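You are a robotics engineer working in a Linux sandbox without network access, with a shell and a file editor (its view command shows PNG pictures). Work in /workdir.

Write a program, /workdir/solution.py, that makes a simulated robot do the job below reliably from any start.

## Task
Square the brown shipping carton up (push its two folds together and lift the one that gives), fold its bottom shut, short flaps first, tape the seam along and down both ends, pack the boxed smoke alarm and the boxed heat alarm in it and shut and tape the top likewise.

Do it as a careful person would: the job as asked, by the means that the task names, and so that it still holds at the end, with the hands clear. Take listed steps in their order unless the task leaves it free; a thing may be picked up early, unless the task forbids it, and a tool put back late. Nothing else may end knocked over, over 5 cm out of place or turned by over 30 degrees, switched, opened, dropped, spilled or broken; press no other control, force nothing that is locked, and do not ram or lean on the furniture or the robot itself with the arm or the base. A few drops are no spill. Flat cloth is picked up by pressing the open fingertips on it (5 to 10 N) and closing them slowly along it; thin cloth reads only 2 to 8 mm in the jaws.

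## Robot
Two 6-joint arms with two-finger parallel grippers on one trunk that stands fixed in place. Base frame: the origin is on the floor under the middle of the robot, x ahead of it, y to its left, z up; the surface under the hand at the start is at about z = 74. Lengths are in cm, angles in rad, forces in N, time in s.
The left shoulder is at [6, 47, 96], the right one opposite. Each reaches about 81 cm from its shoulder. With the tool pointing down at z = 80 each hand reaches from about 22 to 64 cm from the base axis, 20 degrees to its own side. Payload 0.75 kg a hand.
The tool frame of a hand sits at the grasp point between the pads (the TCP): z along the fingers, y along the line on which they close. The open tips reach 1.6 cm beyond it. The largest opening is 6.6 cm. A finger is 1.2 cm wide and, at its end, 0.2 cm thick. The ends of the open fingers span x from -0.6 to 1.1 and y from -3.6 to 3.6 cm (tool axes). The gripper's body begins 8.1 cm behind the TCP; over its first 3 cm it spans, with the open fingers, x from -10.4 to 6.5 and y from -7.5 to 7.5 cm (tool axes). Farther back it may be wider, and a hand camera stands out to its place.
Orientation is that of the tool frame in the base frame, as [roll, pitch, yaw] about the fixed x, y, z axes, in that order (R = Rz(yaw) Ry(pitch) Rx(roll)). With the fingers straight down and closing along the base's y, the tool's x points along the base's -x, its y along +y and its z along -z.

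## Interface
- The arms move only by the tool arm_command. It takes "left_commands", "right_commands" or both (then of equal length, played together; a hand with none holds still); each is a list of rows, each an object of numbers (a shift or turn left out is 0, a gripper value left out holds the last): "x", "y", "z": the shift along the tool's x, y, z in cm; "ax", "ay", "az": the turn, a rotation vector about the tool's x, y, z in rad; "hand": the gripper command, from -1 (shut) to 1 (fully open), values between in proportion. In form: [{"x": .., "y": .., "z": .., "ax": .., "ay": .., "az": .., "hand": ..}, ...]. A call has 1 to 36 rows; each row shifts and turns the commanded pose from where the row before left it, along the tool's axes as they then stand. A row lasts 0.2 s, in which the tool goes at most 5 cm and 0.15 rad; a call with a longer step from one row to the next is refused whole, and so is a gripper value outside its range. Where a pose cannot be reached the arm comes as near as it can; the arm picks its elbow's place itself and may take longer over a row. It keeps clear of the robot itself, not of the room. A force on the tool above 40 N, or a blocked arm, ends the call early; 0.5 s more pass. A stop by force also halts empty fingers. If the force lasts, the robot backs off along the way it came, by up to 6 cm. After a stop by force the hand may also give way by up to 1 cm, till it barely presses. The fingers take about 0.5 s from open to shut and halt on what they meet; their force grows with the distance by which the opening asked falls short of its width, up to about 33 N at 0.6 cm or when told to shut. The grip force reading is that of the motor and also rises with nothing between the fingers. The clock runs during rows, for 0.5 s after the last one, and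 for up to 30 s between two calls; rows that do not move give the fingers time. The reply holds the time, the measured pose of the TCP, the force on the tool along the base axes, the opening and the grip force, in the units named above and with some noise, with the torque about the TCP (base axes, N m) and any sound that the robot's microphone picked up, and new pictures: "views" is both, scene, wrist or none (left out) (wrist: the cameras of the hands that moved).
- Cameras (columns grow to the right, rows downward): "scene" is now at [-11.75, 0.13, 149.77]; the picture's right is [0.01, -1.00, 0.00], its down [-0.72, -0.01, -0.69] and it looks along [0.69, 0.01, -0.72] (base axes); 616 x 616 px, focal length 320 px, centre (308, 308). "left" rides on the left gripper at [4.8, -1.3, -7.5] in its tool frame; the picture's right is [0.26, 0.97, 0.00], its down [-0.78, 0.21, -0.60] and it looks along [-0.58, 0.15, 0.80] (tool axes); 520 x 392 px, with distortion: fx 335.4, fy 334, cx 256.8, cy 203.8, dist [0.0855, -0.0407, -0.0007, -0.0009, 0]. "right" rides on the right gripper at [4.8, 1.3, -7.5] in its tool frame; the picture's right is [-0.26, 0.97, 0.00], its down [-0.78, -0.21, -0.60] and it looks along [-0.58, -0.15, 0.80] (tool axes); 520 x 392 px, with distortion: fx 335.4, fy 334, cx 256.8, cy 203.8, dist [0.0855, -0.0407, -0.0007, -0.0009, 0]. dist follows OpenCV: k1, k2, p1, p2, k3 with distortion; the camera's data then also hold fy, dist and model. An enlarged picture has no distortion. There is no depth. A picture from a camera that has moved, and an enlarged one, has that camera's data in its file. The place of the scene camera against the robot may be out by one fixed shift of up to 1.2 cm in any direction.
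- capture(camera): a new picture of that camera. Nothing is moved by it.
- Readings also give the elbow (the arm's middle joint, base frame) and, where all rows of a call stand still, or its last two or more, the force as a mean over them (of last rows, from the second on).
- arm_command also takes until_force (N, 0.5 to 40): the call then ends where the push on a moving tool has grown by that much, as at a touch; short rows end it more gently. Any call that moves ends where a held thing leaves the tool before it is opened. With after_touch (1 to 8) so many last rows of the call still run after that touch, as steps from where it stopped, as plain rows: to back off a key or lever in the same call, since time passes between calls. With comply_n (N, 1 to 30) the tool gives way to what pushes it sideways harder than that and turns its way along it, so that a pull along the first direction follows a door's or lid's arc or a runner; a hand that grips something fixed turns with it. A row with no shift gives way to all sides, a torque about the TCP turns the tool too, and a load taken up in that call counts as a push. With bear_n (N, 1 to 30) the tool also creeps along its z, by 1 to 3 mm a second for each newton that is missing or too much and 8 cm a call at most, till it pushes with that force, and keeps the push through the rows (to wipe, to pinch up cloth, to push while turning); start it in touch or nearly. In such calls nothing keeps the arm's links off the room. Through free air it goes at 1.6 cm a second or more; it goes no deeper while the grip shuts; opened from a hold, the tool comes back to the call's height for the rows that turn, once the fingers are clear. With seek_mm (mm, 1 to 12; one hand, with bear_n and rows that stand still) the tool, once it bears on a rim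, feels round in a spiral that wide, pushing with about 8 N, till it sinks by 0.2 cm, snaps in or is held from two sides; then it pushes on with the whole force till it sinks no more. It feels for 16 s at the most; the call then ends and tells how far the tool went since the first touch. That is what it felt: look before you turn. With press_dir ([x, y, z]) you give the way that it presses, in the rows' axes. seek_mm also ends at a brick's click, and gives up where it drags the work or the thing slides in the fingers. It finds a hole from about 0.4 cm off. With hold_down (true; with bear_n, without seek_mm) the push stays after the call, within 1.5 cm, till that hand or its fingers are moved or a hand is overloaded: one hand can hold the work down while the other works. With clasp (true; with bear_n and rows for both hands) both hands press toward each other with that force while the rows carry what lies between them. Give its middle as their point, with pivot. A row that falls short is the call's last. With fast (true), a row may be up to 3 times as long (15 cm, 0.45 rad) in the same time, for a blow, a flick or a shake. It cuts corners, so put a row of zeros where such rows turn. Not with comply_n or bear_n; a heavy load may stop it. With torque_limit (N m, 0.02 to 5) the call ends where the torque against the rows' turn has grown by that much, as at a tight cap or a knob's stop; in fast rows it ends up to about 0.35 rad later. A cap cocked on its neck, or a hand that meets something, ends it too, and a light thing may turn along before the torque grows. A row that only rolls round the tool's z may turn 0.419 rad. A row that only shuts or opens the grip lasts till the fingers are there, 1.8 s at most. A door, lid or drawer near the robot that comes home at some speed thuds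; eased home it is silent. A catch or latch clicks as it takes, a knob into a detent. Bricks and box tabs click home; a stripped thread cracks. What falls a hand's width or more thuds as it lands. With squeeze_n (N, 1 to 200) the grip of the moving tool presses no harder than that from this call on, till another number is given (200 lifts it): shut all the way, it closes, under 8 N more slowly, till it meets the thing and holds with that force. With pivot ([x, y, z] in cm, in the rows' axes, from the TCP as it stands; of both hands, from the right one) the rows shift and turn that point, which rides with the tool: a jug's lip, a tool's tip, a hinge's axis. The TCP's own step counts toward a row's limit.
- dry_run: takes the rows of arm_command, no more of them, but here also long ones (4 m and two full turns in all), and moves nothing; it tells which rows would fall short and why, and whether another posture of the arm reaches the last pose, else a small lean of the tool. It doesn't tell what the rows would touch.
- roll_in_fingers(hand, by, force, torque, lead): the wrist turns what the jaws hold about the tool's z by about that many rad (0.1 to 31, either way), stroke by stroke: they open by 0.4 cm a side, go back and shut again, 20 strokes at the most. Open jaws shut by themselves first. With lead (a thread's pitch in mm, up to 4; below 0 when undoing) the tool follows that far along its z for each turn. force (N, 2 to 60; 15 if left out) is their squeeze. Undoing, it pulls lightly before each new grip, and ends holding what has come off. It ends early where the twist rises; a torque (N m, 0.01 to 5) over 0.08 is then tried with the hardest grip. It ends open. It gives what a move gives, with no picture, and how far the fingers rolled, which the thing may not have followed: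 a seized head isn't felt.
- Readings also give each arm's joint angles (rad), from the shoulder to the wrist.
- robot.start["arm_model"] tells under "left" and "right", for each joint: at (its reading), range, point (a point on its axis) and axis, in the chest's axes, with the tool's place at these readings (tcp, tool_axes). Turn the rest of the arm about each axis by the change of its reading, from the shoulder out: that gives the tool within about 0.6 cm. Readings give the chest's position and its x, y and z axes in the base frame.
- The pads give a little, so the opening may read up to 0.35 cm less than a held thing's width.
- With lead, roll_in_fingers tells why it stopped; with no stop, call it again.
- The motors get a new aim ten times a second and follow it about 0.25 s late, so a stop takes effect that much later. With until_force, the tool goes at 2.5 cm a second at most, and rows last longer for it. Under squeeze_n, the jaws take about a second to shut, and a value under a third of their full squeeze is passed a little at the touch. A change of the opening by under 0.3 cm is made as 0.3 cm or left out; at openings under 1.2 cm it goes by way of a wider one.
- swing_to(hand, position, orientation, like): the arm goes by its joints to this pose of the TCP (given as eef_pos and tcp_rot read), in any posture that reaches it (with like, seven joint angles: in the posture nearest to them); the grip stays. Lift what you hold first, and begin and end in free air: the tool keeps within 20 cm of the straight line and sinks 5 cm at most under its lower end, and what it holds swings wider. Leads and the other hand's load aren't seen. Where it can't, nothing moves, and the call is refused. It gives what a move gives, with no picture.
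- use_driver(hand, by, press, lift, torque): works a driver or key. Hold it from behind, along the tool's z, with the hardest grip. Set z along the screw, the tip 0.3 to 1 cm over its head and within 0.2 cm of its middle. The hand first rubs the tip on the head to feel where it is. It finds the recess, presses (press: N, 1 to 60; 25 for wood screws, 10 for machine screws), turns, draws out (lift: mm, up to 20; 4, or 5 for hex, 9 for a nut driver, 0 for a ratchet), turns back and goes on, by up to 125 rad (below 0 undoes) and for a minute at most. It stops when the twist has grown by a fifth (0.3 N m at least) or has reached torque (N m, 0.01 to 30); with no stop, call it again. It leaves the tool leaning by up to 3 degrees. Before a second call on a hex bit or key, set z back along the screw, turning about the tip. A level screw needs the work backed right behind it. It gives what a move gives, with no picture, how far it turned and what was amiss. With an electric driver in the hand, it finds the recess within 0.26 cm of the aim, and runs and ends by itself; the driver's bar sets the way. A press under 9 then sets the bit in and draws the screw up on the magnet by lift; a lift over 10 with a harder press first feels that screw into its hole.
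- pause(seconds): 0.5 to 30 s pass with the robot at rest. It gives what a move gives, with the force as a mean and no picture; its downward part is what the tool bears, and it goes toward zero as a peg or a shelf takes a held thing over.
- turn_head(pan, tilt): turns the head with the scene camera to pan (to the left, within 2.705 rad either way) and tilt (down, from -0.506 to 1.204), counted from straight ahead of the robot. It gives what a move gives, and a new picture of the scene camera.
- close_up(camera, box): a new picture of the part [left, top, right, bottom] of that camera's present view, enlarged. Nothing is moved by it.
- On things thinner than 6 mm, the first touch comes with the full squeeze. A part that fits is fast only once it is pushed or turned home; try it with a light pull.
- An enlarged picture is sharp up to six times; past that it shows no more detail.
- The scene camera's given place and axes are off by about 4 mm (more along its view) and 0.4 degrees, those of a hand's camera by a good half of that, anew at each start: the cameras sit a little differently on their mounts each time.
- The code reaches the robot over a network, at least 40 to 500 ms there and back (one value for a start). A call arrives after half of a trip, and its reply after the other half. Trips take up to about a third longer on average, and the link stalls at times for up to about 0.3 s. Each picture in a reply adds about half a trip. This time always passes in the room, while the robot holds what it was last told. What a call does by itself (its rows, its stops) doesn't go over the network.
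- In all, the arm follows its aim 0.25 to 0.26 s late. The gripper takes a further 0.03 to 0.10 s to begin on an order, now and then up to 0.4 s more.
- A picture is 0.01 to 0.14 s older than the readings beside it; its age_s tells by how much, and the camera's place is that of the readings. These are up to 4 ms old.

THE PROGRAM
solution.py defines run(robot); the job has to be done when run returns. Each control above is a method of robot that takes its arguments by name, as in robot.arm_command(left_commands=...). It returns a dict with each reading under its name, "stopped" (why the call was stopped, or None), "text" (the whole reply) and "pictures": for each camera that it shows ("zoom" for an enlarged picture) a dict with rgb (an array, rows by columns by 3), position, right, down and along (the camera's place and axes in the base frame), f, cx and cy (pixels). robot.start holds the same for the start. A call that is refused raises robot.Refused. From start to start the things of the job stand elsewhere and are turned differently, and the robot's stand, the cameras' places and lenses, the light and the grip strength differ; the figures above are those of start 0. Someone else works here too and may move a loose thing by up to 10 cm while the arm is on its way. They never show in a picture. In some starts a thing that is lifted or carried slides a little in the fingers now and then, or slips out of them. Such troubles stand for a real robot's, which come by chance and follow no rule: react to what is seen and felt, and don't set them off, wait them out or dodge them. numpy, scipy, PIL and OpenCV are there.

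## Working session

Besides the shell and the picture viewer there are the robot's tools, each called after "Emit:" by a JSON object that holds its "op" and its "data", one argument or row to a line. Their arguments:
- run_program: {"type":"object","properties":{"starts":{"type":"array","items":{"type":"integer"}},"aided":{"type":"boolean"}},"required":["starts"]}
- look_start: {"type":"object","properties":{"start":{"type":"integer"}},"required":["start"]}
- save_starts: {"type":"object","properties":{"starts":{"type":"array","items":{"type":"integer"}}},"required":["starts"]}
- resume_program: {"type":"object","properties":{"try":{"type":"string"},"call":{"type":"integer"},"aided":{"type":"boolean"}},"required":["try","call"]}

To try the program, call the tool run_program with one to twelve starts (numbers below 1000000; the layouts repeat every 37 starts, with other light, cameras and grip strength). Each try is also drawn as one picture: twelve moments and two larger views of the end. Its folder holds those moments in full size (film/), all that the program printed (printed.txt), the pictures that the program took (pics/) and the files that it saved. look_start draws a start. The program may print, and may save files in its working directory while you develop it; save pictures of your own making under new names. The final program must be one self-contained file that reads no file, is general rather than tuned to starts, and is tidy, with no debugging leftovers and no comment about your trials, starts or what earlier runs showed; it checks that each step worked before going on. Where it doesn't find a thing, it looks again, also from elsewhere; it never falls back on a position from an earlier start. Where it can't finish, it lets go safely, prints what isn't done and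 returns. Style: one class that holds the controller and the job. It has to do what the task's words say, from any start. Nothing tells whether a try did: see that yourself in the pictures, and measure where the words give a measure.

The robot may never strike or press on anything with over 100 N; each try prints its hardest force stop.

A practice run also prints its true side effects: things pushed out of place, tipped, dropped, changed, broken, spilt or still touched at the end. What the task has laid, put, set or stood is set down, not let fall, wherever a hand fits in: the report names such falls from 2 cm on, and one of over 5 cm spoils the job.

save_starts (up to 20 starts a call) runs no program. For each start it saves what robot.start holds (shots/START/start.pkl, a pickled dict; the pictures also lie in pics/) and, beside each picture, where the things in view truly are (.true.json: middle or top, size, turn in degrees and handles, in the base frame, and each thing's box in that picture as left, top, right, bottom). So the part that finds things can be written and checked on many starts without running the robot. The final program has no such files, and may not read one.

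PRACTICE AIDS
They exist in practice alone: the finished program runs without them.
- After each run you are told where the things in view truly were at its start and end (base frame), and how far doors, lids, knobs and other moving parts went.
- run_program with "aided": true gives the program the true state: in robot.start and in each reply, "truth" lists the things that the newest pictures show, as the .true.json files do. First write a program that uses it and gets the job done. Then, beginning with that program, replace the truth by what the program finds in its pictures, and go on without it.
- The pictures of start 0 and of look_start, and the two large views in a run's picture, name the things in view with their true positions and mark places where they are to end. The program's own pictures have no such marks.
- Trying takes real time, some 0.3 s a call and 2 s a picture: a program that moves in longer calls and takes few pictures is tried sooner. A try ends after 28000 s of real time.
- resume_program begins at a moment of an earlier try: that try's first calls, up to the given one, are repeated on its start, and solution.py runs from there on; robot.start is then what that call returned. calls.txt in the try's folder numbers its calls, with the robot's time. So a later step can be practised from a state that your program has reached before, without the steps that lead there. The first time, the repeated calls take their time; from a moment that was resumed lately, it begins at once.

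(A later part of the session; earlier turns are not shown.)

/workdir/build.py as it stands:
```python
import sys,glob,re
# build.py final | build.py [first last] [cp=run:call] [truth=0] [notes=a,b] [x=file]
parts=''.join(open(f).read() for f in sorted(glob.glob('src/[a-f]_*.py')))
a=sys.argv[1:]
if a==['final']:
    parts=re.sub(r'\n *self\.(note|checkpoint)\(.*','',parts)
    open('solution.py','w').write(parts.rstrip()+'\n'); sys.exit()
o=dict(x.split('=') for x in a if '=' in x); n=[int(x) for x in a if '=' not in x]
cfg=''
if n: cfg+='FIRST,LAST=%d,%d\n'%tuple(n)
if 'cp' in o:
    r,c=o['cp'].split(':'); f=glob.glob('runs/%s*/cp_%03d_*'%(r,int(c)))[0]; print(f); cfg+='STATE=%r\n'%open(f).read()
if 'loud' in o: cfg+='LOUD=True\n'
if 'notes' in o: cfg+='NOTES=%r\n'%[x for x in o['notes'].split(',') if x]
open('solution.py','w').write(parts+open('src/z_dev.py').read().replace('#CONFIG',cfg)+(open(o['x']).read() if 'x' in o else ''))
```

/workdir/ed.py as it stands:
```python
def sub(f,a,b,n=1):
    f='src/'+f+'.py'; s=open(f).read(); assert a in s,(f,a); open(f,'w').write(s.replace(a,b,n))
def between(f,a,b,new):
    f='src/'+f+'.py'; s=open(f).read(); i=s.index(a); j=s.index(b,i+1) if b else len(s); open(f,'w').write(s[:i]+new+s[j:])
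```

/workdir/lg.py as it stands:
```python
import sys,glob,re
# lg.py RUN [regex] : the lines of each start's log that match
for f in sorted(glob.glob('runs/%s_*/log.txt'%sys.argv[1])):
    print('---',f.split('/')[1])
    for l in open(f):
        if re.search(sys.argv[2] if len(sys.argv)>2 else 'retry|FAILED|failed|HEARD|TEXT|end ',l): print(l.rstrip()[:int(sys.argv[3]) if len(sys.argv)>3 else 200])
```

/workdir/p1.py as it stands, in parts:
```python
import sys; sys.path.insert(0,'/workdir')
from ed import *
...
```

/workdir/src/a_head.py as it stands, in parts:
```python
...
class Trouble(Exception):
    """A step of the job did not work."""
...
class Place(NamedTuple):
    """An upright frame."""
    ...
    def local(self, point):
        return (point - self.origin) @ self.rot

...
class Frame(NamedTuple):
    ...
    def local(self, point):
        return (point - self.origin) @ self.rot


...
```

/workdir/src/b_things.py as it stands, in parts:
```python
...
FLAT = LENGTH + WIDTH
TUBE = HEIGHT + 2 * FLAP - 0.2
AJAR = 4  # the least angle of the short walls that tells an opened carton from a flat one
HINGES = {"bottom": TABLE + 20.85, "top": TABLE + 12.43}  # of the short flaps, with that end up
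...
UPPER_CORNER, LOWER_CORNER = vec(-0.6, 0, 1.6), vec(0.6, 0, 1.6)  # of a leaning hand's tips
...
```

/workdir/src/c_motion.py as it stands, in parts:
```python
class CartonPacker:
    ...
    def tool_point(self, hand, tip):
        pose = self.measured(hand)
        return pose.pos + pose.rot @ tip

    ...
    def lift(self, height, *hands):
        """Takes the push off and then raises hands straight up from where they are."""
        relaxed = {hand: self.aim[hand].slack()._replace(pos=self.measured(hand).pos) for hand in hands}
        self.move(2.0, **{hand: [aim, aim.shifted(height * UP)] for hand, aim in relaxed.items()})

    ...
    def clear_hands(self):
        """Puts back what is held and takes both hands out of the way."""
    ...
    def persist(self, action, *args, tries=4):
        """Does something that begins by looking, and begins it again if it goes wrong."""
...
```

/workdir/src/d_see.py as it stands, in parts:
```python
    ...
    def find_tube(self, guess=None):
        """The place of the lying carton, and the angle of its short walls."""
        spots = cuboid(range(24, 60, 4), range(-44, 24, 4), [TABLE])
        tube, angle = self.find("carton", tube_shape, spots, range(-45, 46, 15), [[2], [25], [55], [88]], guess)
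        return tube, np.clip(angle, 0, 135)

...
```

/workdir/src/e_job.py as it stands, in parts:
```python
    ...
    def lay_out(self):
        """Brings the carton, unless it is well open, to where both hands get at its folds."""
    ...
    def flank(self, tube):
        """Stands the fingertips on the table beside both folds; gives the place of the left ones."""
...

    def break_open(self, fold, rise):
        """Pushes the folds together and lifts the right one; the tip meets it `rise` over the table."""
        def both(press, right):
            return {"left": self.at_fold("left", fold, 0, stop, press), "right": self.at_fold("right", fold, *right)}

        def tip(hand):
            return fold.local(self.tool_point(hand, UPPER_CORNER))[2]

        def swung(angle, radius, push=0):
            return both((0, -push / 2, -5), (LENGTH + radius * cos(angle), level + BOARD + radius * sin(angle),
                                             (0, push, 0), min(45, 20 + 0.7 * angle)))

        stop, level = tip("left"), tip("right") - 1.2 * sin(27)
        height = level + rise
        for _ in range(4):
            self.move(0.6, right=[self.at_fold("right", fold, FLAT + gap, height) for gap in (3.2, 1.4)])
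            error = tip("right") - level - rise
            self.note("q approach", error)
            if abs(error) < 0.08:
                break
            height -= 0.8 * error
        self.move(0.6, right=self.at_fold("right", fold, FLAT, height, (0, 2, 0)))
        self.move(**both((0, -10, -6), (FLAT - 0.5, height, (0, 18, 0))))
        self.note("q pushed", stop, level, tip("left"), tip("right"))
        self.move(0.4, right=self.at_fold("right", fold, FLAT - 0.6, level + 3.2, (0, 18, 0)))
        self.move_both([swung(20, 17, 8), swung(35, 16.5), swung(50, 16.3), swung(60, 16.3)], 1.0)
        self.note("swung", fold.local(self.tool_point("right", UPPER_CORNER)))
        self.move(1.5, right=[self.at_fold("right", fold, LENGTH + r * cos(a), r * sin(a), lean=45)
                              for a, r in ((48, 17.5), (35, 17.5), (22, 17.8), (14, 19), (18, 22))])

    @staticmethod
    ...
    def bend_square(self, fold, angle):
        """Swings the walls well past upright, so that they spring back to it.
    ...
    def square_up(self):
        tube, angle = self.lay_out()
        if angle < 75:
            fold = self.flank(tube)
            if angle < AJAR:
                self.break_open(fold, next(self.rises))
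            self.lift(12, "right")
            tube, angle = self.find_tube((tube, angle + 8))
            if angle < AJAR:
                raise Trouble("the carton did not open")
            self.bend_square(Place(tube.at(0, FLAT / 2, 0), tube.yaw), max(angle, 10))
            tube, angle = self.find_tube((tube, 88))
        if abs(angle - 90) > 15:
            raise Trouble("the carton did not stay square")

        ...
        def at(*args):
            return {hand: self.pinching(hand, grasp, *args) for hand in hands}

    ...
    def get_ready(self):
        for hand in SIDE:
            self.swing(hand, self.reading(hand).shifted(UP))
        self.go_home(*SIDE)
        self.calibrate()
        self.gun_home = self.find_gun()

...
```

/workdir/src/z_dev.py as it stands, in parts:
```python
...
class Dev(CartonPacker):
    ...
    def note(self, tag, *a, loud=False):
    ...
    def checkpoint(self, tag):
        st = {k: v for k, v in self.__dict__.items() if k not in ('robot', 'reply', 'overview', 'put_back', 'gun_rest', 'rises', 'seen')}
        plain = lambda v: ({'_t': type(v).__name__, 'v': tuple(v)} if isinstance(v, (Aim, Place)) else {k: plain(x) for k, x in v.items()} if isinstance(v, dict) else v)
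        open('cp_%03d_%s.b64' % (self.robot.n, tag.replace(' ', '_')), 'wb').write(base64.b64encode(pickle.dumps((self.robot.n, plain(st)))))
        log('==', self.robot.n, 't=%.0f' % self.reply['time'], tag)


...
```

```bash
cd /workdir; cat > p2.py <<'E'
import sys; sys.path.insert(0,'/workdir')
from ed import *
sub('b_things','AJAR = 4  # the least angle of the short walls that tells an opened carton from a flat one','AJAR = 11  # the angle to which the short walls spring back once the flat carton has been broken open')
sub('e_job','''    def break_open(self, fold, rise):
''','''    def break_open(self, tube, fold, rise):
''')
sub('e_job','''        self.note("swung", fold.local(self.tool_point("right", UPPER_CORNER)))
''','''        self.note("swung", fold.local(self.tool_point("right", UPPER_CORNER)))
        if self.find_tube((tube, 50))[1] < 2 * AJAR:
            raise Trouble("the carton did not open")
''')
between('e_job','''            if angle < AJAR:
                self.break_open''','''            tube, angle = self.find_tube((tube, 88))''','''            if angle < 2 * AJAR:
                self.break_open(tube, fold, next(self.rises))
                angle = AJAR
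            self.lift(12, "right")
            tube, _ = self.find_tube((tube, angle))
            self.bend_square(Place(tube.at(0, FLAT / 2, 0), tube.yaw), angle)
''')
E
cat ed.py; python3 p2.py; grep -n "def square_up" -A16 src/e_job.py
cat > x8.py <<'E'
def custom(job):
    job.get_ready(); job.persist(job.park_boxes, tries=6)
    tube, angle = job.lay_out()
    job.checkpoint('laid')
    job.break_open(tube, job.flank(tube), 0.78)
    job.clear_hands()
    job.persist(job.square_up, tries=8)
    job.note('end', loud=True)
E
python3 build.py notes=swung,bend x=x8.py
```

```text
def sub(f,a,b,n=1):
    f='src/'+f+'.py'; s=open(f).read(); assert a in s,(f,a); open(f,'w').write(s.replace(a,b,n))
def between(f,a,b,new):
    f='src/'+f+'.py'; s=open(f).read(); i=s.index(a); j=s.index(b,i+1) if b else len(s); open(f,'w').write(s[:i]+new+s[j:])
305:    def square_up(self):
306-        tube, angle = self.lay_out()
307-        if angle < 75:
308-            fold = self.flank(tube)
309-            if angle < 2 * AJAR:
310-                self.break_open(tube, fold, next(self.rises))
311-                angle = AJAR
312-            self.lift(12, "right")
313-            tube, _ = self.find_tube((tube, angle))
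314-            self.bend_square(Place(tube.at(0, FLAT / 2, 0), tube.yaw), angle)
315-            tube, angle = self.find_tube((tube, 88))
316-        if abs(angle - 90) > 15:
317-            raise Trouble("the carton did not stay square")
318-
319-    # ------------------------------------------------------------------------ turning the carton
320-
321-    def tumble(self, start, first, end):
```

Emit:
{"op": "run_program", "data": {
  "starts": [75,62,55,64],
  "aided": true
}}

```text
start 75: the program ran to its end; ended at 304 s after 163 calls; force stops 0; side effects: sh smoke is still touched; sh heat is still touched; picture: runs/131_start75/film.png
truly, at the start (base frame, cm): brown shipping carton middle [47.3, -5.0, 74.2], turned -95.0 degrees; boxed smoke alarm middle [50.3, 18.6, 79.2], turned -113.0 degrees; brown shipping carton inside top [41.6, -4.5, 82.8], turned -95.0 degrees; boxed heat alarm middle [39.4, 30.4, 79.2], turned -177.0 degrees; brown shipping carton left bottom flap middle [37.4, -0.6, 74.9], turned to 0.0 degrees (shut 90.0, open 0.0); brown shipping carton front bottom flap middle [36.7, -4.1, 74.2], turned to 0.0 degrees (shut 90.0, open 0.0); brown shipping carton left wall middle [47.6, -1.5, 74.9], turned to 2.0 degrees (shut 90.0, open 0.0); brown shipping carton back bottom flap middle [35.2, -21.0, 75.2], turned to 0.0 degrees (shut 90.0, open 0.0); brown shipping carton back wall middle [45.8, -21.9, 75.2], turned to 178.0 degrees (shut 90.0, open 0.0); brown shipping carton left top flap middle [57.8, -2.4, 74.9], turned to 0.0 degrees (shut 90.0, open 0.0); brown shipping carton front top flap middle [57.9, -6.0, 74.2], turned to 0.0 degrees (shut 90.0, open 0.0); brown shipping carton back top flap middle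 [56.4, -22.9, 75.2], turned to 0.0 degrees (shut 90.0, open 0.0)
truly, at the end (base frame, cm): brown shipping carton middle [37.9, 4.4, 74.2], turned -90.0 degrees; boxed smoke alarm middle [6.7, -3.2, 88.5], turned 89.0 degrees; boxed heat alarm middle [-6.4, -3.1, 88.5], turned 90.0 degrees; brown shipping carton left bottom flap middle [27.6, 16.3, 82.9], turned to 0.0 degrees (shut 90.0, open 0.0); brown shipping carton left wall middle [37.8, 16.3, 82.9], turned to 88.2 degrees (shut 90.0, open 0.0); red tape gun middle [47.4, -43.8, 76.9], turned 5.0 degrees; brown shipping carton back bottom flap middle [27.2, 3.8, 91.5], turned to 0.0 degrees (shut 90.0, open 0.0); brown shipping carton left top flap middle [48.1, 16.3, 82.9], turned to 0.0 degrees (shut 90.0, open 0.0); brown shipping carton back wall middle [37.9, 3.9, 91.5], turned to 91.8 degrees (shut 90.0, open 0.0); brown shipping carton right bottom flap middle [27.7, -8.1, 82.8], turned to -0.0 degrees (shut 90.0, open 0.0); brown shipping carton right wall middle [37.9, -8.1, 82.9], turned to 88.2 degrees (shut 90.0, open 0.0)
truly, parts that move: brown shipping carton left bottom flap turns from 90 (shut) to 0 (open) degrees: 0 at the start, 0 to 0 on the way, 0 at the end; brown shipping carton front bottom flap turns from 90 (shut) to 0 (open) degrees: 0 at the start, 0 to 0.9 on the way, 0.8 at the end; brown shipping carton left wall turns from 90 (shut) to 0 (open) degrees: 2 at the start, 2 to 135 on the way, 88.2 at the end; brown shipping carton back bottom flap turns from 90 (shut) to 0 (open) degrees: 0 at the start, 0 to 0 on the way, 0 at the end; brown shipping carton back wall turns from 90 (shut) to 0 (open) degrees: 178 at the start, 45 to 178 on the way, 91.8 at the end; brown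 shipping carton left top flap turns from 90 (shut) to 0 (open) degrees: 0 at the start, 0 to 0 on the way, 0 at the end; brown shipping carton front top flap turns from 90 (shut) to 0 (open) degrees: 0 at the start, 0 to 0.1 on the way, 0.1 at the end; brown shipping carton back top flap turns from 90 (shut) to 0 (open) degrees: 0 at the start, 0 to 0 on the way, 0 at the end
163 end  |  [37.8 16.3 82.9] [37.9  3.9 91.5] wall 88 B 0 -0 - 0 T 0 - - -

start 62: the program ran to its end; ended at 287 s after 161 calls; force stops 0; side effects: sh smoke is still touched; sh heat is still touched; picture: runs/131_start62/film.png
truly, at the start (base frame, cm): brown shipping carton middle [34.1, -13.3, 74.2], turned -92.0 degrees; boxed smoke alarm middle [30.5, 14.9, 79.2], turned 122.0 degrees; brown shipping carton inside top [28.4, -13.1, 82.8], turned -92.0 degrees; boxed heat alarm middle [49.0, 9.8, 79.2], turned 39.0 degrees; brown shipping carton left wall middle [34.3, -9.8, 74.9], turned to 2.0 degrees (shut 90.0, open 0.0); brown shipping carton left bottom flap middle [24.0, -9.5, 74.9], turned to 0.0 degrees (shut 90.0, open 0.0); brown shipping carton front bottom flap middle [23.5, -12.9, 74.2], turned to 0.0 degrees (shut 90.0, open 0.0); brown shipping carton back wall middle [33.5, -30.3, 75.2], turned to 178.0 degrees (shut 90.0, open 0.0); brown shipping carton left top flap middle [44.5, -10.2, 74.9], turned to 0.0 degrees (shut 90.0, open 0.0); brown shipping carton back bottom flap middle [22.9, -29.9, 75.2], turned to 0.0 degrees (shut 90.0, open 0.0); brown shipping carton front top flap middle [44.8, -13.7, 74.2], turned to 0.0 degrees (shut 90.0, open 0.0); brown shipping carton back top flap middle [44.2, -30.7, 75.2], turned to 0.0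 degrees (shut 90.0, open 0.0)
truly, at the end (base frame, cm): brown shipping carton middle [38.3, 0.0, 74.2], turned -93.0 degrees; boxed smoke alarm middle [-6.1, -2.7, 88.5], turned 90.0 degrees; boxed heat alarm middle [7.0, -2.9, 88.5], turned 90.0 degrees; brown shipping carton right bottom flap middle [27.5, -12.3, 82.8], turned to -0.0 degrees (shut 90.0, open 0.0); brown shipping carton left bottom flap middle [28.6, 12.1, 82.9], turned to 0.0 degrees (shut 90.0, open 0.0); red tape gun middle [42.4, -53.8, 76.9], turned 5.0 degrees; brown shipping carton right wall middle [37.8, -12.7, 82.8], turned to 86.1 degrees (shut 90.0, open 0.0); brown shipping carton left wall middle [38.8, 11.6, 82.9], turned to 86.1 degrees (shut 90.0, open 0.0); brown shipping carton right top flap middle [48.0, -13.2, 82.8], turned to -0.0 degrees (shut 90.0, open 0.0); brown shipping carton back bottom flap middle [27.7, -0.7, 91.5], turned to 0.0 degrees (shut 90.0, open 0.0)
truly, parts that move: brown shipping carton left wall turns from 90 (shut) to 0 (open) degrees: 2 at the start, 2 to 134.2 on the way, 86.1 at the end; brown shipping carton left bottom flap turns from 90 (shut) to 0 (open) degrees: 0 at the start, 0 to 0 on the way, 0 at the end; brown shipping carton front bottom flap turns from 90 (shut) to 0 (open) degrees: 0 at the start, 0 to 0.8 on the way, 0.7 at the end; brown shipping carton back wall turns from 90 (shut) to 0 (open) degrees: 178 at the start, 45.8 to 178 on the way, 93.9 at the end; brown shipping carton left top flap turns from 90 (shut) to 0 (open) degrees: 0 at the start, 0 to 0 on the way, 0 at the end; brown shipping carton back bottom flap turns from 90 (shut) to 0 (open) degrees: 0 at the start, 0 to 0 on the way, 0 at the end; brown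 shipping carton front top flap turns from 90 (shut) to 0 (open) degrees: 0 at the start, 0 to 0.1 on the way, 0.1 at the end; brown shipping carton back top flap turns from 90 (shut) to 0 (open) degrees: 0 at the start, 0 to 0 on the way, 0 at the end
161 end  |  wall 86 B 0 -0 - 0 T - -0 - -

start 55: the program ran to its end; ended at 275 s after 168 calls; force stops 0; side effects: sh smoke is still touched; sh heat is still touched; picture: runs/131_start55/film.png
truly, at the start (base frame, cm): brown shipping carton middle [44.0, -5.5, 74.2], turned -90.0 degrees; boxed smoke alarm middle [48.3, 14.7, 79.2], turned -145.0 degrees; brown shipping carton inside top [38.3, -5.5, 82.8], turned -90.0 degrees; boxed heat alarm middle [48.6, 25.2, 79.2], turned 161.0 degrees; brown shipping carton left bottom flap middle [33.8, -2.0, 74.9], turned to 0.0 degrees (shut 90.0, open 0.0); brown shipping carton front bottom flap middle [33.4, -5.5, 74.2], turned to 0.0 degrees (shut 90.0, open 0.0); brown shipping carton back bottom flap middle [33.4, -22.5, 75.2], turned to 0.0 degrees (shut 90.0, open 0.0); brown shipping carton left wall middle [44.0, -2.0, 74.9], turned to 2.0 degrees (shut 90.0, open 0.0); brown shipping carton back wall middle [44.0, -22.5, 75.2], turned to 178.0 degrees (shut 90.0, open 0.0); brown shipping carton left top flap middle [54.2, -2.0, 74.9], turned to 0.0 degrees (shut 90.0, open 0.0); brown shipping carton front top flap middle [54.6, -5.5, 74.2], turned to 0.0 degrees (shut 90.0, open 0.0); brown shipping carton back top flap middle [54.6, -22.5, 75.2], turned to 0.0 degrees (shut 90.0, open 0.0)
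truly, at the end (base frame, cm): brown shipping carton middle [36.9, 1.0, 74.2], turned -90.0 degrees; boxed smoke alarm middle [-6.1, -2.7, 88.5], turned -87.0 degrees; boxed heat alarm middle [6.9, -2.6, 88.5], turned 93.0 degrees; brown shipping carton left bottom flap middle [26.7, 12.5, 82.9], turned to 0.0 degrees (shut 90.0, open 0.0); brown shipping carton right bottom flap middle [26.8, -11.9, 82.8], turned to -0.1 degrees (shut 90.0, open 0.0); brown shipping carton left wall middle [36.9, 12.6, 82.9], turned to 86.0 degrees (shut 90.0, open 0.0); brown shipping carton right wall middle [37.0, -11.8, 82.8], turned to 86.0 degrees (shut 90.0, open 0.0); red tape gun middle [47.4, -48.8, 76.9], turned 5.0 degrees; brown shipping carton left top flap middle [47.1, 12.6, 82.9], turned to 0.0 degrees (shut 90.0, open 0.0); brown shipping carton right top flap middle [47.2, -11.8, 82.8], turned to -0.1 degrees (shut 90.0, open 0.0)
truly, parts that move: brown shipping carton left bottom flap turns from 90 (shut) to 0 (open) degrees: 0 at the start, 0 to 0 on the way, 0 at the end; brown shipping carton front bottom flap turns from 90 (shut) to 0 (open) degrees: 0 at the start, 0 to 1.2 on the way, 1 at the end; brown shipping carton back bottom flap turns from 90 (shut) to 0 (open) degrees: 0 at the start, 0 to 0 on the way, 0 at the end; brown shipping carton left wall turns from 90 (shut) to 0 (open) degrees: 2 at the start, 2 to 134.6 on the way, 86 at the end; brown shipping carton back wall turns from 90 (shut) to 0 (open) degrees: 178 at the start, 45.4 to 178 on the way, 94 at the end; brown shipping carton left top flap turns from 90 (shut) to 0 (open) degrees: 0 at the start, 0 to 0 on the way, 0 at the end; brown shipping carton front top flap turns from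 90 (shut) to 0 (open) degrees: 0 at the start, 0 to 0 on the way, 0 at the end; brown shipping carton back top flap turns from 90 (shut) to 0 (open) degrees: 0 at the start, 0 to 0 on the way, 0 at the end
168 end  |  wall 86 B 0 -0 - - T 0 -0 - -

start 64: the program ran to its end; ended at 260 s after 180 calls; force stops 0; side effects: sh smoke is still touched; sh heat is still touched; picture: runs/131_start64/film.png
truly, at the start (base frame, cm): boxed smoke alarm middle [35.4, 9.4, 79.2], turned 143.0 degrees; brown shipping carton inside top [30.2, -17.9, 82.8], turned -86.0 degrees; boxed heat alarm middle [50.2, 5.0, 79.2], turned -54.0 degrees; brown shipping carton back top flap middle [47.7, -33.7, 75.2], turned to 0.0 degrees (shut 90.0, open 0.0); brown shipping carton back wall middle [37.1, -34.5, 75.2], turned to 178.0 degrees (shut 90.0, open 0.0); brown shipping carton front top flap middle [46.5, -16.7, 74.2], turned to 0.0 degrees (shut 90.0, open 0.0); brown shipping carton left top flap middle [45.8, -13.3, 74.9], turned to 0.0 degrees (shut 90.0, open 0.0); brown shipping carton back bottom flap middle [26.5, -35.2, 75.2], turned to 0.0 degrees (shut 90.0, open 0.0); carton leaflet middle [71.1, -38.1, 87.3], turned -87.0 degrees; brown shipping carton left wall middle [35.6, -14.0, 74.9], turned to 2.0 degrees (shut 90.0, open 0.0); brown shipping carton front bottom flap middle [25.3, -18.3, 74.2], turned to 0.0 degrees (shut 90.0, open 0.0); brown shipping carton left bottom flap middle [25.4, -14.8, 74.9], turned to 0.0 degrees (shut 90.0, open 0.0); red tape gun middle [42.4, -63.8, 76.9], turned 5.0 degrees
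truly, at the end (base frame, cm): brown shipping carton middle [37.2, 0.3, 74.2], turned -89.0 degrees; boxed smoke alarm middle [-7.0, -3.0, 88.5], turned 89.0 degrees; boxed heat alarm middle [6.1, -3.4, 88.5], turned -91.0 degrees; brown shipping carton right bottom flap middle [27.2, -12.8, 82.8], turned to -0.0 degrees (shut 90.0, open 0.0); brown shipping carton right wall middle [37.5, -12.5, 82.8], turned to 85.6 degrees (shut 90.0, open 0.0); brown shipping carton left bottom flap middle [26.7, 11.6, 82.9], turned to 0.0 degrees (shut 90.0, open 0.0); brown shipping carton left wall middle [36.9, 11.8, 82.9], turned to 85.6 degrees (shut 90.0, open 0.0); brown shipping carton back bottom flap middle [26.6, -1.2, 91.5], turned to 0.0 degrees (shut 90.0, open 0.0); brown shipping carton right top flap middle [47.7, -12.3, 82.8], turned to -0.0 degrees (shut 90.0, open 0.0); brown shipping carton back wall middle [37.2, -1.0, 91.5], turned to 94.4 degrees (shut 90.0, open 0.0)
truly, parts that move: brown shipping carton back top flap turns from 90 (shut) to 0 (open) degrees: 0 at the start, 0 to 0 on the way, 0 at the end; brown shipping carton back wall turns from 90 (shut) to 0 (open) degrees: 178 at the start, 45.1 to 178 on the way, 94.4 at the end; brown shipping carton front top flap turns from 90 (shut) to 0 (open) degrees: 0 at the start, 0 to 0.1 on the way, 0.1 at the end; brown shipping carton left top flap turns from 90 (shut) to 0 (open) degrees: 0 at the start, 0 to 0 on the way, 0 at the end; brown shipping carton back bottom flap turns from 90 (shut) to 0 (open) degrees: 0 at the start, 0 to 0 on the way, 0 at the end; brown shipping carton left wall turns from 90 (shut) to 0 (open) degrees: 2 at the start, 2 to 134.9 on the way, 85.6 at the end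; brown shipping carton front bottom flap turns from 90 (shut) to 0 (open) degrees: 0 at the start, 0 to 0.4 on the way, 0.4 at the end; brown shipping carton left bottom flap turns from 90 (shut) to 0 (open) degrees: 0 at the start, 0 to 0 on the way, 0 at the end
180 end  |  [36.9 11.8 82.9] [37.2 -1.  91.5] wall 86 B 0 -0 - 0 T - -0 - -
```

```bash
cd /workdir; python3 lg.py 131 'seen carton|swung|retry|q pushed' 150 | grep -v "^ *[0-9][0-9] seen"; grep "seen carton" runs/131*/log.txt | cut -c1-130 | tail -40
```

```text
--- 131_start55
108 q pushed 0.50 -0.15 0.51 0.85
111 swung [  0.61 -32.77  14.38]  |  [39.   6.7 81.1] [ 38.5 -10.9  88.2] wall 48 B 0 0 0 0 T 0 -0 0 0
112 seen carton (38.7 -8.9 74.0|-1) 0.93 50.53  ERR 0.05 -0.85 0.3 |  [39.   6.7 81.1] [ 38.5 -10.9  88.2] wall 48 B 0 0 0 0 T 0 -0 0 0
123 seen carton (38.0 -10.3 74.0|-1) 0.95 6.18  ERR -0.14 -0.34 0.7 |  wall - B - -0 - 0 T - - - 0
138 q pushed 0.51 -0.15 0.51 0.92
141 swung [  0.5  -32.74  14.36]  |  [38.   7.  81.4] [ 37.8 -10.2  89.2] wall 48 B 0 -0 0 0 T 0 -0 0 0
142 seen carton (38.2 -9.1 74.0|-0) 0.93 53.17  ERR 0.31 -1.26 -0.1 |  [38.   7.  81.4] [ 37.8 -10.2  89.2] wall 48 B 0 -0 0 0 T 0 -0 0 0
145 seen carton (37.7 -9.0 74.0|-0) 0.94 8.80  ERR 0.08 -0.31 0.8 |  [37.9  3.5 76.4] [ 37.4 -16.8  78.3] wall 13 B 0 -0 0 0 T 0 - 0 0
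167 seen carton (36.3 -6.7 74.0|-1) 0.88 81.97  ERR -0.62 0.87 -0.7 |  wall 86 B 0 -0 - - T 0 -0 - -
--- 131_start62
104 q pushed 0.69 0.07 0.72 1.05
107 swung [  0.56 -32.79  14.55]  |  [39.   4.6 81.7] [ 38.7 -12.4  88.7] wall 56 B 0 -0 0 0 T 0 -0 0 0
108 seen carton (39.2 -11.1 74.0|-2) 0.80 56.31  ERR 0.51 0.34 -0.7 |  [38.9  4.6 81.7] [ 38.7 -12.4  88.7] wall 56 B 0 -0 0 0 T 0 -0 0 0
119 seen carton (39.9 -11.2 74.0|0) 0.92 8.57  ERR 1.21 0.12 1.2 |  wall - B - -0 - 0 T - - - 0
131 q pushed 0.68 0.08 0.70 1.02
134 swung [  0.26 -32.56  14.66]  |  [38.8  5.8 81.4] [ 38.6 -11.2  89.4] wall 50 B 0 -0 0 0 T 0 -0 0 0
135 seen carton (40.2 -9.8 74.0|-0) 0.82 53.18  ERR 1.63 -0.68 0.5 |  [38.8  5.8 81.4] [ 38.6 -11.2  89.4] wall 50 B 0 -0 0 0 T 0 -0 0 0
138 seen carton (39.7 -9.8 74.0|-0) 0.91 9.65  ERR 1.29 0.11 1.0 |  [38.7  2.4 76.8] [ 38.3 -17.8  79. ] wall 15 B 0 -0 0 0 T 0 - 0 0
160 seen carton (38.0 -7.9 74.0|-2) 0.75 84.57  ERR 0.19 0.60 0.6 |  wall 86 B 0 -0 - 0 T - -0 - -
--- 131_start64
106 seen carton (38.2 -11.9 74.0|1) 0.93 -2.93  ERR 0.74 -0.44 -1.0 |  wall - B - - - 0 T - - - -
121 q pushed 0.59 0.12 0.59 1.01
124 swung [  0.49 -32.78  14.59]  |  [37.3  5.7 81.7] [ 37.8 -11.4  88.6] wall 56 B 0 0 0 0 T 0 -0 0 0
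125 seen carton (38.5 -10.4 74.0|1) 0.81 54.64  ERR 0.70 -0.18 -1.3 |  [37.3  5.7 81.7] [ 37.7 -11.4  88.6] wall 56 B 0 0 0 0 T 0 -0 0 0
136 seen carton (38.7 -10.6 74.0|2) 0.90 9.20  ERR 0.91 -0.46 -0.1 |  wall - B - 0 - 0 T - - - 0
150 q pushed 0.59 0.15 0.60 1.00
153 swung [  0.4 -32.7  14.6]  |  [37.3  6.7 81.4] [ 37.9 -10.4  89.2] wall 50 B 0 0 0 0 T 0 -0 0 0
154 seen carton (39.7 -9.4 74.0|2) 0.81 51.49  ERR 1.95 -1.04 0.5 |  [37.3  6.7 81.4] [ 37.9 -10.4  89.2] wall 50 B 0 0 0 0 T 0 -0 0 0
157 seen carton (38.8 -9.5 74.0|2) 0.90 10.05  ERR 1.00 -0.38 0.5 |  [37.3  3.2 76.6] [ 38.  -17.1  78.6] wall 14 B 0 -0 0 0 T 0 - 0 0
179 seen carton (38.2 -7.2 74.0|1) 0.78 80.57  ERR 0.82 0.97 -0.3 |  [36.9 11.8 82.9] [37.2 -1.  91.5] wall 86 B 0 -0 - 0 T - -0 - -
--- 131_start75
108 q pushed 0.76 0.16 0.77 1.19
111 swung [  0.65 -32.94  14.77]  |  [38.1 10.5 81.7] [38.1 -6.5 88.6] wall 56 B 0 0 0 0 T 0 -0 0 0
112 seen carton (38.4 -5.1 74.0|0) 0.96 57.17  ERR 0.28 0.32 0.3 |  [38.1 10.6 81.7] [38.1 -6.4 88.7] wall 56 B 0 0 0 0 T 0 -0 0 0
123 seen carton (38.3 -5.0 74.0|1) 0.96 15.23  ERR 0.29 0.33 1.1 |  wall - B - 0 - 0 T - - - -
134 q pushed 0.75 0.16 0.77 1.29
137 swung [  0.56 -32.77  14.59]  |  [37.9 11.6 81.4] [38.1 -5.4 89.2] wall 51 B 0 0 0 0 T 0 -0 0 0
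138 seen carton (39.2 -4.0 74.0|1) 0.95 54.83  ERR 1.24 -0.39 0.9 |  [37.9 11.6 81.4] [38.1 -5.4 89.2] wall 51 B 0 0 0 0 T 0 -0 0 0
141 seen carton (38.2 -3.9 74.0|1) 0.95 16.02  ERR 0.38 0.23 1.4 |  [37.9  8.2 76.9] [ 37.8 -12.   79.2] wall 16 B 0 -0 0 0 T 0 - 0 0
162 seen carton (38.3 -3.7 74.0|0) 0.95 87.64  ERR 0.41 0.53 0.2 |  [37.8 16.3 82.9] [37.9  3.9 91.5] wall 88 B 0 -0 - 0 T 0 - - -
runs/131_start55/log.txt:76 seen carton (43.8 -14.2 74.0|1) 0.95 -6.71  ERR -0.22 -0.23 0.7 |  wall - B - -0 - 0 T - - - -
runs/131_start55/log.txt:95 seen carton (38.6 -11.2 74.0|-1) 0.95 -3.67  ERR -0.25 -0.31 0.2 |  wall - B - 0 - 0 T - - - -
runs/131_start55/log.txt:112 seen carton (38.7 -8.9 74.0|-1) 0.93 50.53  ERR 0.05 -0.85 0.3 |  [39.   6.7 81.1] [ 38.5 -10.9  88.2
runs/131_start55/log.txt:123 seen carton (38.0 -10.3 74.0|-1) 0.95 6.18  ERR -0.14 -0.34 0.7 |  wall - B - -0 - 0 T - - - 0
runs/131_start55/log.txt:142 seen carton (38.2 -9.1 74.0|-0) 0.93 53.17  ERR 0.31 -1.26 -0.1 |  [38.   7.  81.4] [ 37.8 -10.2  89.
runs/131_start55/log.txt:145 seen carton (37.7 -9.0 74.0|-0) 0.94 8.80  ERR 0.08 -0.31 0.8 |  [37.9  3.5 76.4] [ 37.4 -16.8  78.3]
runs/131_start55/log.txt:167 seen carton (36.3 -6.7 74.0|-1) 0.88 81.97  ERR -0.62 0.87 -0.7 |  wall 86 B 0 -0 - - T 0 -0 - -
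runs/131_start62/log.txt:74 seen carton (34.1 -21.7 74.0|-0) 0.80 -4.38  ERR 0.27 0.13 1.6 |  wall - B - - - 0 T - - - 0
runs/131_start62/log.txt:90 seen carton (38.5 -12.3 74.0|-0) 0.94 -5.33  ERR 0.54 0.22 0.7 |  wall - B - -0 - 0 T - - - -
runs/131_start62/log.txt:108 seen carton (39.2 -11.1 74.0|-2) 0.80 56.31  ERR 0.51 0.34 -0.7 |  [38.9  4.6 81.7] [ 38.7 -12.4  88.
runs/131_start62/log.txt:119 seen carton (39.9 -11.2 74.0|0) 0.92 8.57  ERR 1.21 0.12 1.2 |  wall - B - -0 - 0 T - - - 0
runs/131_start62/log.txt:135 seen carton (40.2 -9.8 74.0|-0) 0.82 53.18  ERR 1.63 -0.68 0.5 |  [38.8  5.8 81.4] [ 38.6 -11.2  89.4
runs/131_start62/log.txt:138 seen carton (39.7 -9.8 74.0|-0) 0.91 9.65  ERR 1.29 0.11 1.0 |  [38.7  2.4 76.8] [ 38.3 -17.8  79. ] 
runs/131_start62/log.txt:160 seen carton (38.0 -7.9 74.0|-2) 0.75 84.57  ERR 0.19 0.60 0.6 |  wall 86 B 0 -0 - 0 T - -0 - -
runs/131_start64/log.txt:76 seen carton (36.9 -26.4 74.0|5) 0.92 -1.06  ERR 0.41 -0.40 0.7 |  wall - B - - 0 0 T - - - 0
runs/131_start64/log.txt:88 seen carton (39.2 -12.5 74.0|-7) 0.93 -2.07  ERR 0.87 -0.47 -0.6 |  wall - B - -0 - 0 T - - - 0
runs/131_start64/log.txt:106 seen carton (38.2 -11.9 74.0|1) 0.93 -2.93  ERR 0.74 -0.44 -1.0 |  wall - B - - - 0 T - - - -
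runs/131_start64/log.txt:125 seen carton (38.5 -10.4 74.0|1) 0.81 54.64  ERR 0.70 -0.18 -1.3 |  [37.3  5.7 81.7] [ 37.7 -11.4  88.
runs/131_start64/log.txt:136 seen carton (38.7 -10.6 74.0|2) 0.90 9.20  ERR 0.91 -0.46 -0.1 |  wall - B - 0 - 0 T - - - 0
runs/131_start64/log.txt:154 seen carton (39.7 -9.4 74.0|2) 0.81 51.49  ERR 1.95 -1.04 0.5 |  [37.3  6.7 81.4] [ 37.9 -10.4  89.2]
runs/131_start64/log.txt:157 seen carton (38.8 -9.5 74.0|2) 0.90 10.05  ERR 1.00 -0.38 0.5 |  [37.3  3.2 76.6] [ 38.  -17.1  78.6]
runs/131_start64/log.txt:179 seen carton (38.2 -7.2 74.0|1) 0.78 80.57  ERR 0.82 0.97 -0.3 |  [36.9 11.8 82.9] [37.2 -1.  91.5] wa
runs/131_start75/log.txt:80 seen carton (47.3 -13.1 74.0|-4) 0.96 2.03  ERR 0.72 0.32 0.6 |  wall - B - -0 - 0 T - - - -
runs/131_start75/log.txt:95 seen carton (37.9 -6.1 74.0|0) 0.95 3.41  ERR 0.24 0.44 1.0 |  wall - B - 0 - 0 T - - - -
runs/131_start75/log.txt:112 seen carton (38.4 -5.1 74.0|0) 0.96 57.17  ERR 0.28 0.32 0.3 |  [38.1 10.6 81.7] [38.1 -6.4 88.7] wal
runs/131_start75/log.txt:123 seen carton (38.3 -5.0 74.0|1) 0.96 15.23  ERR 0.29 0.33 1.1 |  wall - B - 0 - 0 T - - - -
runs/131_start75/log.txt:138 seen carton (39.2 -4.0 74.0|1) 0.95 54.83  ERR 1.24 -0.39 0.9 |  [37.9 11.6 81.4] [38.1 -5.4 89.2] wa
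runs/131_start75/log.txt:141 seen carton (38.2 -3.9 74.0|1) 0.95 16.02  ERR 0.38 0.23 1.4 |  [37.9  8.2 76.9] [ 37.8 -12.   79.2] 
runs/131_start75/log.txt:162 seen carton (38.3 -3.7 74.0|0) 0.95 87.64  ERR 0.41 0.53 0.2 |  [37.8 16.3 82.9] [37.9  3.9 91.5] wal
```

```bash
cd /workdir; cat > x8.py <<'E'
def custom(job):
    job.get_ready(); job.persist(job.park_boxes, tries=6)
    job.rises = cycle((1.5, 0.78, 0.68))
    job.persist(job.square_up, tries=8)
    job.note('end', loud=True)
E
python3 build.py notes=swung x=x8.py
```

```text
(no output)
```

Emit:
{"op": "run_program", "data": {
  "starts": [75,62],
  "aided": true
}}

```text
start 75: the program ran to its end; ended at 306 s after 162 calls; force stops 0; side effects: sh smoke is still touched; sh heat is still touched; picture: runs/132_start75/film.png
truly, at the start (base frame, cm): brown shipping carton middle [47.3, -5.0, 74.2], turned -95.0 degrees; boxed smoke alarm middle [50.3, 18.6, 79.2], turned -113.0 degrees; brown shipping carton inside top [41.6, -4.5, 82.8], turned -95.0 degrees; boxed heat alarm middle [39.4, 30.4, 79.2], turned -177.0 degrees; brown shipping carton left bottom flap middle [37.4, -0.6, 74.9], turned to 0.0 degrees (shut 90.0, open 0.0); brown shipping carton front bottom flap middle [36.7, -4.1, 74.2], turned to 0.0 degrees (shut 90.0, open 0.0); brown shipping carton left wall middle [47.6, -1.5, 74.9], turned to 2.0 degrees (shut 90.0, open 0.0); brown shipping carton back bottom flap middle [35.2, -21.0, 75.2], turned to 0.0 degrees (shut 90.0, open 0.0); brown shipping carton back wall middle [45.8, -21.9, 75.2], turned to 178.0 degrees (shut 90.0, open 0.0); brown shipping carton left top flap middle [57.8, -2.4, 74.9], turned to 0.0 degrees (shut 90.0, open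 0.0); brown shipping carton front top flap middle [57.9, -6.0, 74.2], turned to 0.0 degrees (shut 90.0, open 0.0); brown shipping carton back top flap middle [56.4, -22.9, 75.2], turned to 0.0 degrees (shut 90.0, open 0.0)
truly, at the end (base frame, cm): brown shipping carton middle [37.8, 3.7, 74.2], turned -88.0 degrees; boxed smoke alarm middle [6.8, -3.2, 88.5], turned 89.0 degrees; boxed heat alarm middle [-5.8, -3.2, 88.5], turned -91.0 degrees; brown shipping carton left bottom flap middle [27.0, 15.1, 82.9], turned to 0.0 degrees (shut 90.0, open 0.0); brown shipping carton left wall middle [37.3, 15.5, 82.9], turned to 87.8 degrees (shut 90.0, open 0.0); red tape gun middle [47.4, -43.8, 76.9], turned 5.0 degrees; brown shipping carton left top flap middle [47.5, 16.0, 82.9], turned to 0.0 degrees (shut 90.0, open 0.0); brown shipping carton back bottom flap middle [27.2, 2.6, 91.5], turned to 0.0 degrees (shut 90.0, open 0.0); brown shipping carton right bottom flap middle [28.1, -9.3, 82.8], turned to 0.0 degrees (shut 90.0, open 0.0); brown shipping carton back wall middle [37.8, 3.0, 91.5], turned to 92.2 degrees (shut 90.0, open 0.0); brown shipping carton right wall middle [38.3, -8.8, 82.9], turned to 87.8 degrees (shut 90.0, open 0.0)
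truly, parts that move: brown shipping carton left bottom flap turns from 90 (shut) to 0 (open) degrees: 0 at the start, 0 to 0 on the way, 0 at the end; brown shipping carton front bottom flap turns from 90 (shut) to 0 (open) degrees: 0 at the start, 0 to 1.3 on the way, 1.2 at the end; brown shipping carton left wall turns from 90 (shut) to 0 (open) degrees: 2 at the start, 2 to 135 on the way, 87.8 at the end; brown shipping carton back bottom flap turns from 90 (shut) to 0 (open) degrees: 0 at the start, 0 to 0 on the way, 0 at the end; brown shipping carton back wall turns from 90 (shut) to 0 (open) degrees: 178 at the start, 45 to 178 on the way, 92.2 at the end; brown shipping carton left top flap turns from 90 (shut) to 0 (open) degrees: 0 at the start, 0 to 0 on the way, 0 at the end; brown shipping carton front top flap turns from 90 (shut) to 0 (open) degrees: 0 at the start, 0 to 0.1 on the way, 0 at the end; brown shipping carton back top flap turns from 90 (shut) to 0 (open) degrees: 0 at the start, 0 to 0 on the way, 0 at the end
114 retry square_up the carton did not open  |  [37.4  5.4 74.9] [ 38.1 -15.1  75.2] wall 2 B 0 - 0 0 T 0 - 0 0
162 end  |  [37.3 15.5 82.9] [37.8  3.  91.5] wall 88 B 0 0 - 0 T 0 - - -

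start 62: the program ran to its end; ended at 278 s after 153 calls; force stops 0; side effects: sh smoke is still touched; sh heat is still touched; picture: runs/132_start62/film.png
truly, at the start (base frame, cm): brown shipping carton middle [34.1, -13.3, 74.2], turned -92.0 degrees; boxed smoke alarm middle [30.5, 14.9, 79.2], turned 122.0 degrees; brown shipping carton inside top [28.4, -13.1, 82.8], turned -92.0 degrees; boxed heat alarm middle [49.0, 9.8, 79.2], turned 39.0 degrees; brown shipping carton left wall middle [34.3, -9.8, 74.9], turned to 2.0 degrees (shut 90.0, open 0.0); brown shipping carton left bottom flap middle [24.0, -9.5, 74.9], turned to 0.0 degrees (shut 90.0, open 0.0); brown shipping carton front bottom flap middle [23.5, -12.9, 74.2], turned to 0.0 degrees (shut 90.0, open 0.0); brown shipping carton back wall middle [33.5, -30.3, 75.2], turned to 178.0 degrees (shut 90.0, open 0.0); brown shipping carton left top flap middle [44.5, -10.2, 74.9], turned to 0.0 degrees (shut 90.0, open 0.0); brown shipping carton back bottom flap middle [22.9, -29.9, 75.2], turned to 0.0 degrees (shut 90.0, open 0.0); brown shipping carton front top flap middle [44.8, -13.7, 74.2], turned to 0.0 degrees (shut 90.0, open 0.0); brown shipping carton back top flap middle [44.2, -30.7, 75.2], turned to 0.0 degrees (shut 90.0, open 0.0)
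truly, at the end (base frame, cm): brown shipping carton middle [37.2, -3.2, 74.2], turned -90.0 degrees; boxed smoke alarm middle [-6.2, -2.8, 88.5], turned 90.0 degrees; boxed heat alarm middle [7.1, -3.2, 88.5], turned 90.0 degrees; brown shipping carton right bottom flap middle [27.0, -15.9, 82.8], turned to 0.1 degrees (shut 90.0, open 0.0); brown shipping carton right wall middle [37.3, -15.8, 82.9], turned to 87.1 degrees (shut 90.0, open 0.0); red tape gun middle [42.4, -53.8, 76.9], turned 5.0 degrees; brown shipping carton back bottom flap middle [26.6, -4.1, 91.5], turned to 0.0 degrees (shut 90.0, open 0.0); brown shipping carton back wall middle [37.2, -4.1, 91.5], turned to 92.9 degrees (shut 90.0, open 0.0); brown shipping carton right top flap middle [47.5, -15.8, 82.8], turned to 0.1 degrees (shut 90.0, open 0.0); brown shipping carton left bottom flap middle [26.9, 8.5, 82.9], turned to 0.0 degrees (shut 90.0, open 0.0); brown shipping carton left wall middle [37.1, 8.5, 82.9], turned to 87.1 degrees (shut 90.0, open 0.0)
truly, parts that move: brown shipping carton left wall turns from 90 (shut) to 0 (open) degrees: 2 at the start, 2 to 134.9 on the way, 87.1 at the end; brown shipping carton left bottom flap turns from 90 (shut) to 0 (open) degrees: 0 at the start, 0 to 0 on the way, 0 at the end; brown shipping carton front bottom flap turns from 90 (shut) to 0 (open) degrees: 0 at the start, 0 to 0.4 on the way, 0.4 at the end; brown shipping carton back wall turns from 90 (shut) to 0 (open) degrees: 178 at the start, 45.1 to 178 on the way, 92.9 at the end; brown shipping carton left top flap turns from 90 (shut) to 0 (open) degrees: 0 at the start, 0 to 0 on the way, 0 at the end; brown shipping carton back bottom flap turns from 90 (shut) to 0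 (open) degrees: 0 at the start, 0 to 0 on the way, 0 at the end; brown shipping carton front top flap turns from 90 (shut) to 0 (open) degrees: 0 at the start, 0 to 0 on the way, 0 at the end; brown shipping carton back top flap turns from 90 (shut) to 0 (open) degrees: 0 at the start, 0 to 0 on the way, 0 at the end
106 retry square_up the carton did not open  |  [37.2 -1.6 74.9] [ 37.9 -22.1  75.2] wall 2 B 0 - 0 0 T 0 - 0 0
153 end  |  [37.1  8.5 82.9] [37.2 -4.1 91.5] wall 87 B 0 0 - 0 T - 0 - -
```

```bash
cd /workdir; python3 lg.py 132 'seen carton|swung|retry' 130
```

```text
--- 132_start62
70 seen carton (33.9 -21.7 74.0|-0) 0.80 -3.83  ERR 0.14 0.13 1.6 |  wall - B - - - 0 T - - - 0
86 seen carton (38.0 -12.8 74.0|1) 0.94 -5.04  ERR 0.13 0.21 0.8 |  wall - B - - - 0 T - - - -
102 swung [  0.06 -32.32  14.57]  |  [37.2 -1.6 74.9] [ 37.9 -22.1  75.2] wall 2 B 0 - 0 0 T 0 - 0 0
103 seen carton (28.1 -12.5 74.0|0) 0.60 40.29  ERR -9.46 1.18 -1.5 |  [37.2 -1.6 74.9] [ 37.9 -22.1  75.2] wall 2 B 0 - 0 0 T 0 -
105 seen carton (37.7 -13.4 74.0|4) 0.92 -1.93  ERR 0.15 0.28 1.6 |  [37.2 -1.6 74.9] [ 37.9 -22.1  75.2] wall 2 B 0 - 0 0 T 0 - 0
106 retry square_up the carton did not open  |  [37.2 -1.6 74.9] [ 37.9 -22.1  75.2] wall 2 B 0 - 0 0 T 0 - 0 0
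116 seen carton (37.7 -13.4 74.0|4) 0.94 -1.18  ERR 0.14 0.26 1.7 |  wall - B - - - 0 T - - - -
131 swung [  0.47 -32.8   14.66]  |  [37.1  3.5 81.8] [ 37.9 -13.4  88.8] wall 56 B 0 0 0 0 T 0 - 0 0
132 seen carton (38.1 -11.9 74.0|3) 0.80 54.88  ERR 0.21 0.62 -0.4 |  [37.1  3.5 81.8] [ 37.9 -13.4  88.8] wall 57 B 0 0 0 0 T 0 -
135 seen carton (38.3 -12.2 74.0|4) 0.89 10.97  ERR 0.60 0.32 1.9 |  [37.3 -0.1 76.7] [ 38.2 -20.4  78.8] wall 14 B 0 0 0 0 T 0 - 
152 seen carton (37.2 -10.9 74.0|1) 0.77 85.21  ERR -0.05 0.77 0.8 |  [37.1  8.5 82.9] [37.2 -4.1 91.5] wall 87 B 0 0 - 0 T - 0 - 
--- 132_start75
79 seen carton (47.3 -13.1 74.0|-4) 0.96 2.07  ERR 0.77 0.32 0.6 |  wall - B - -0 - 0 T - - - -
95 seen carton (38.0 -6.0 74.0|0) 0.96 3.39  ERR 0.30 0.39 1.0 |  wall - B - - - 0 T - - - -
112 swung [  0.06 -32.1   14.8 ]  |  [37.4  5.4 74.9] [ 38.1 -15.1  75.2] wall 2 B 0 - 0 0 T 0 - 0 0
113 seen carton (38.3 -6.3 74.0|3) 0.93 2.54  ERR 0.51 0.30 0.6 |  [37.4  5.4 74.9] [ 38.1 -15.1  75.2] wall 2 B 0 - 0 0 T 0 - 0 0
114 retry square_up the carton did not open  |  [37.4  5.4 74.9] [ 38.1 -15.1  75.2] wall 2 B 0 - 0 0 T 0 - 0 0
124 seen carton (38.3 -6.3 74.0|3) 0.96 2.50  ERR 0.48 0.32 0.7 |  wall - B - - - 0 T - - - -
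141 swung [  0.43 -32.84  14.72]  |  [37.4 10.4 81.7] [38.1 -6.6 88.6] wall 55 B 0 0 0 0 T 0 -0 0 0
142 seen carton (38.5 -5.2 74.0|2) 0.95 56.58  ERR 0.46 0.32 0.3 |  [37.4 10.4 81.7] [38.1 -6.6 88.6] wall 55 B 0 0 0 0 T 0 -0 0 0
145 seen carton (38.5 -5.1 74.0|3) 0.95 14.55  ERR 0.49 0.35 1.4 |  [37.6  6.9 76.6] [ 38.3 -13.4  78.7] wall 14 B 0 0 0 0 T 0 - 0
161 seen carton (38.6 -4.3 74.0|3) 0.95 87.26  ERR 0.53 0.59 0.5 |  [37.3 15.5 82.9] [37.8  3.  91.5] wall 88 B 0 0 - 0 T 0 - - -
```

```bash
cd /workdir; cat > p2.py <<'E'
import sys; sys.path.insert(0,'/workdir')
from ed import *
sub('e_job','def break_open(self, tube, fold, rise):','def break_open(self, fold, rise):')
sub('e_job','if self.find_tube((tube, 50))[1] < 2 * AJAR:','if self.find_tube()[1] < 2 * AJAR:')
sub('e_job','self.break_open(tube, fold, next(self.rises))','self.break_open(fold, next(self.rises))')
E
python3 p2.py; python3 build.py notes=x
```

```text
(no output)
```

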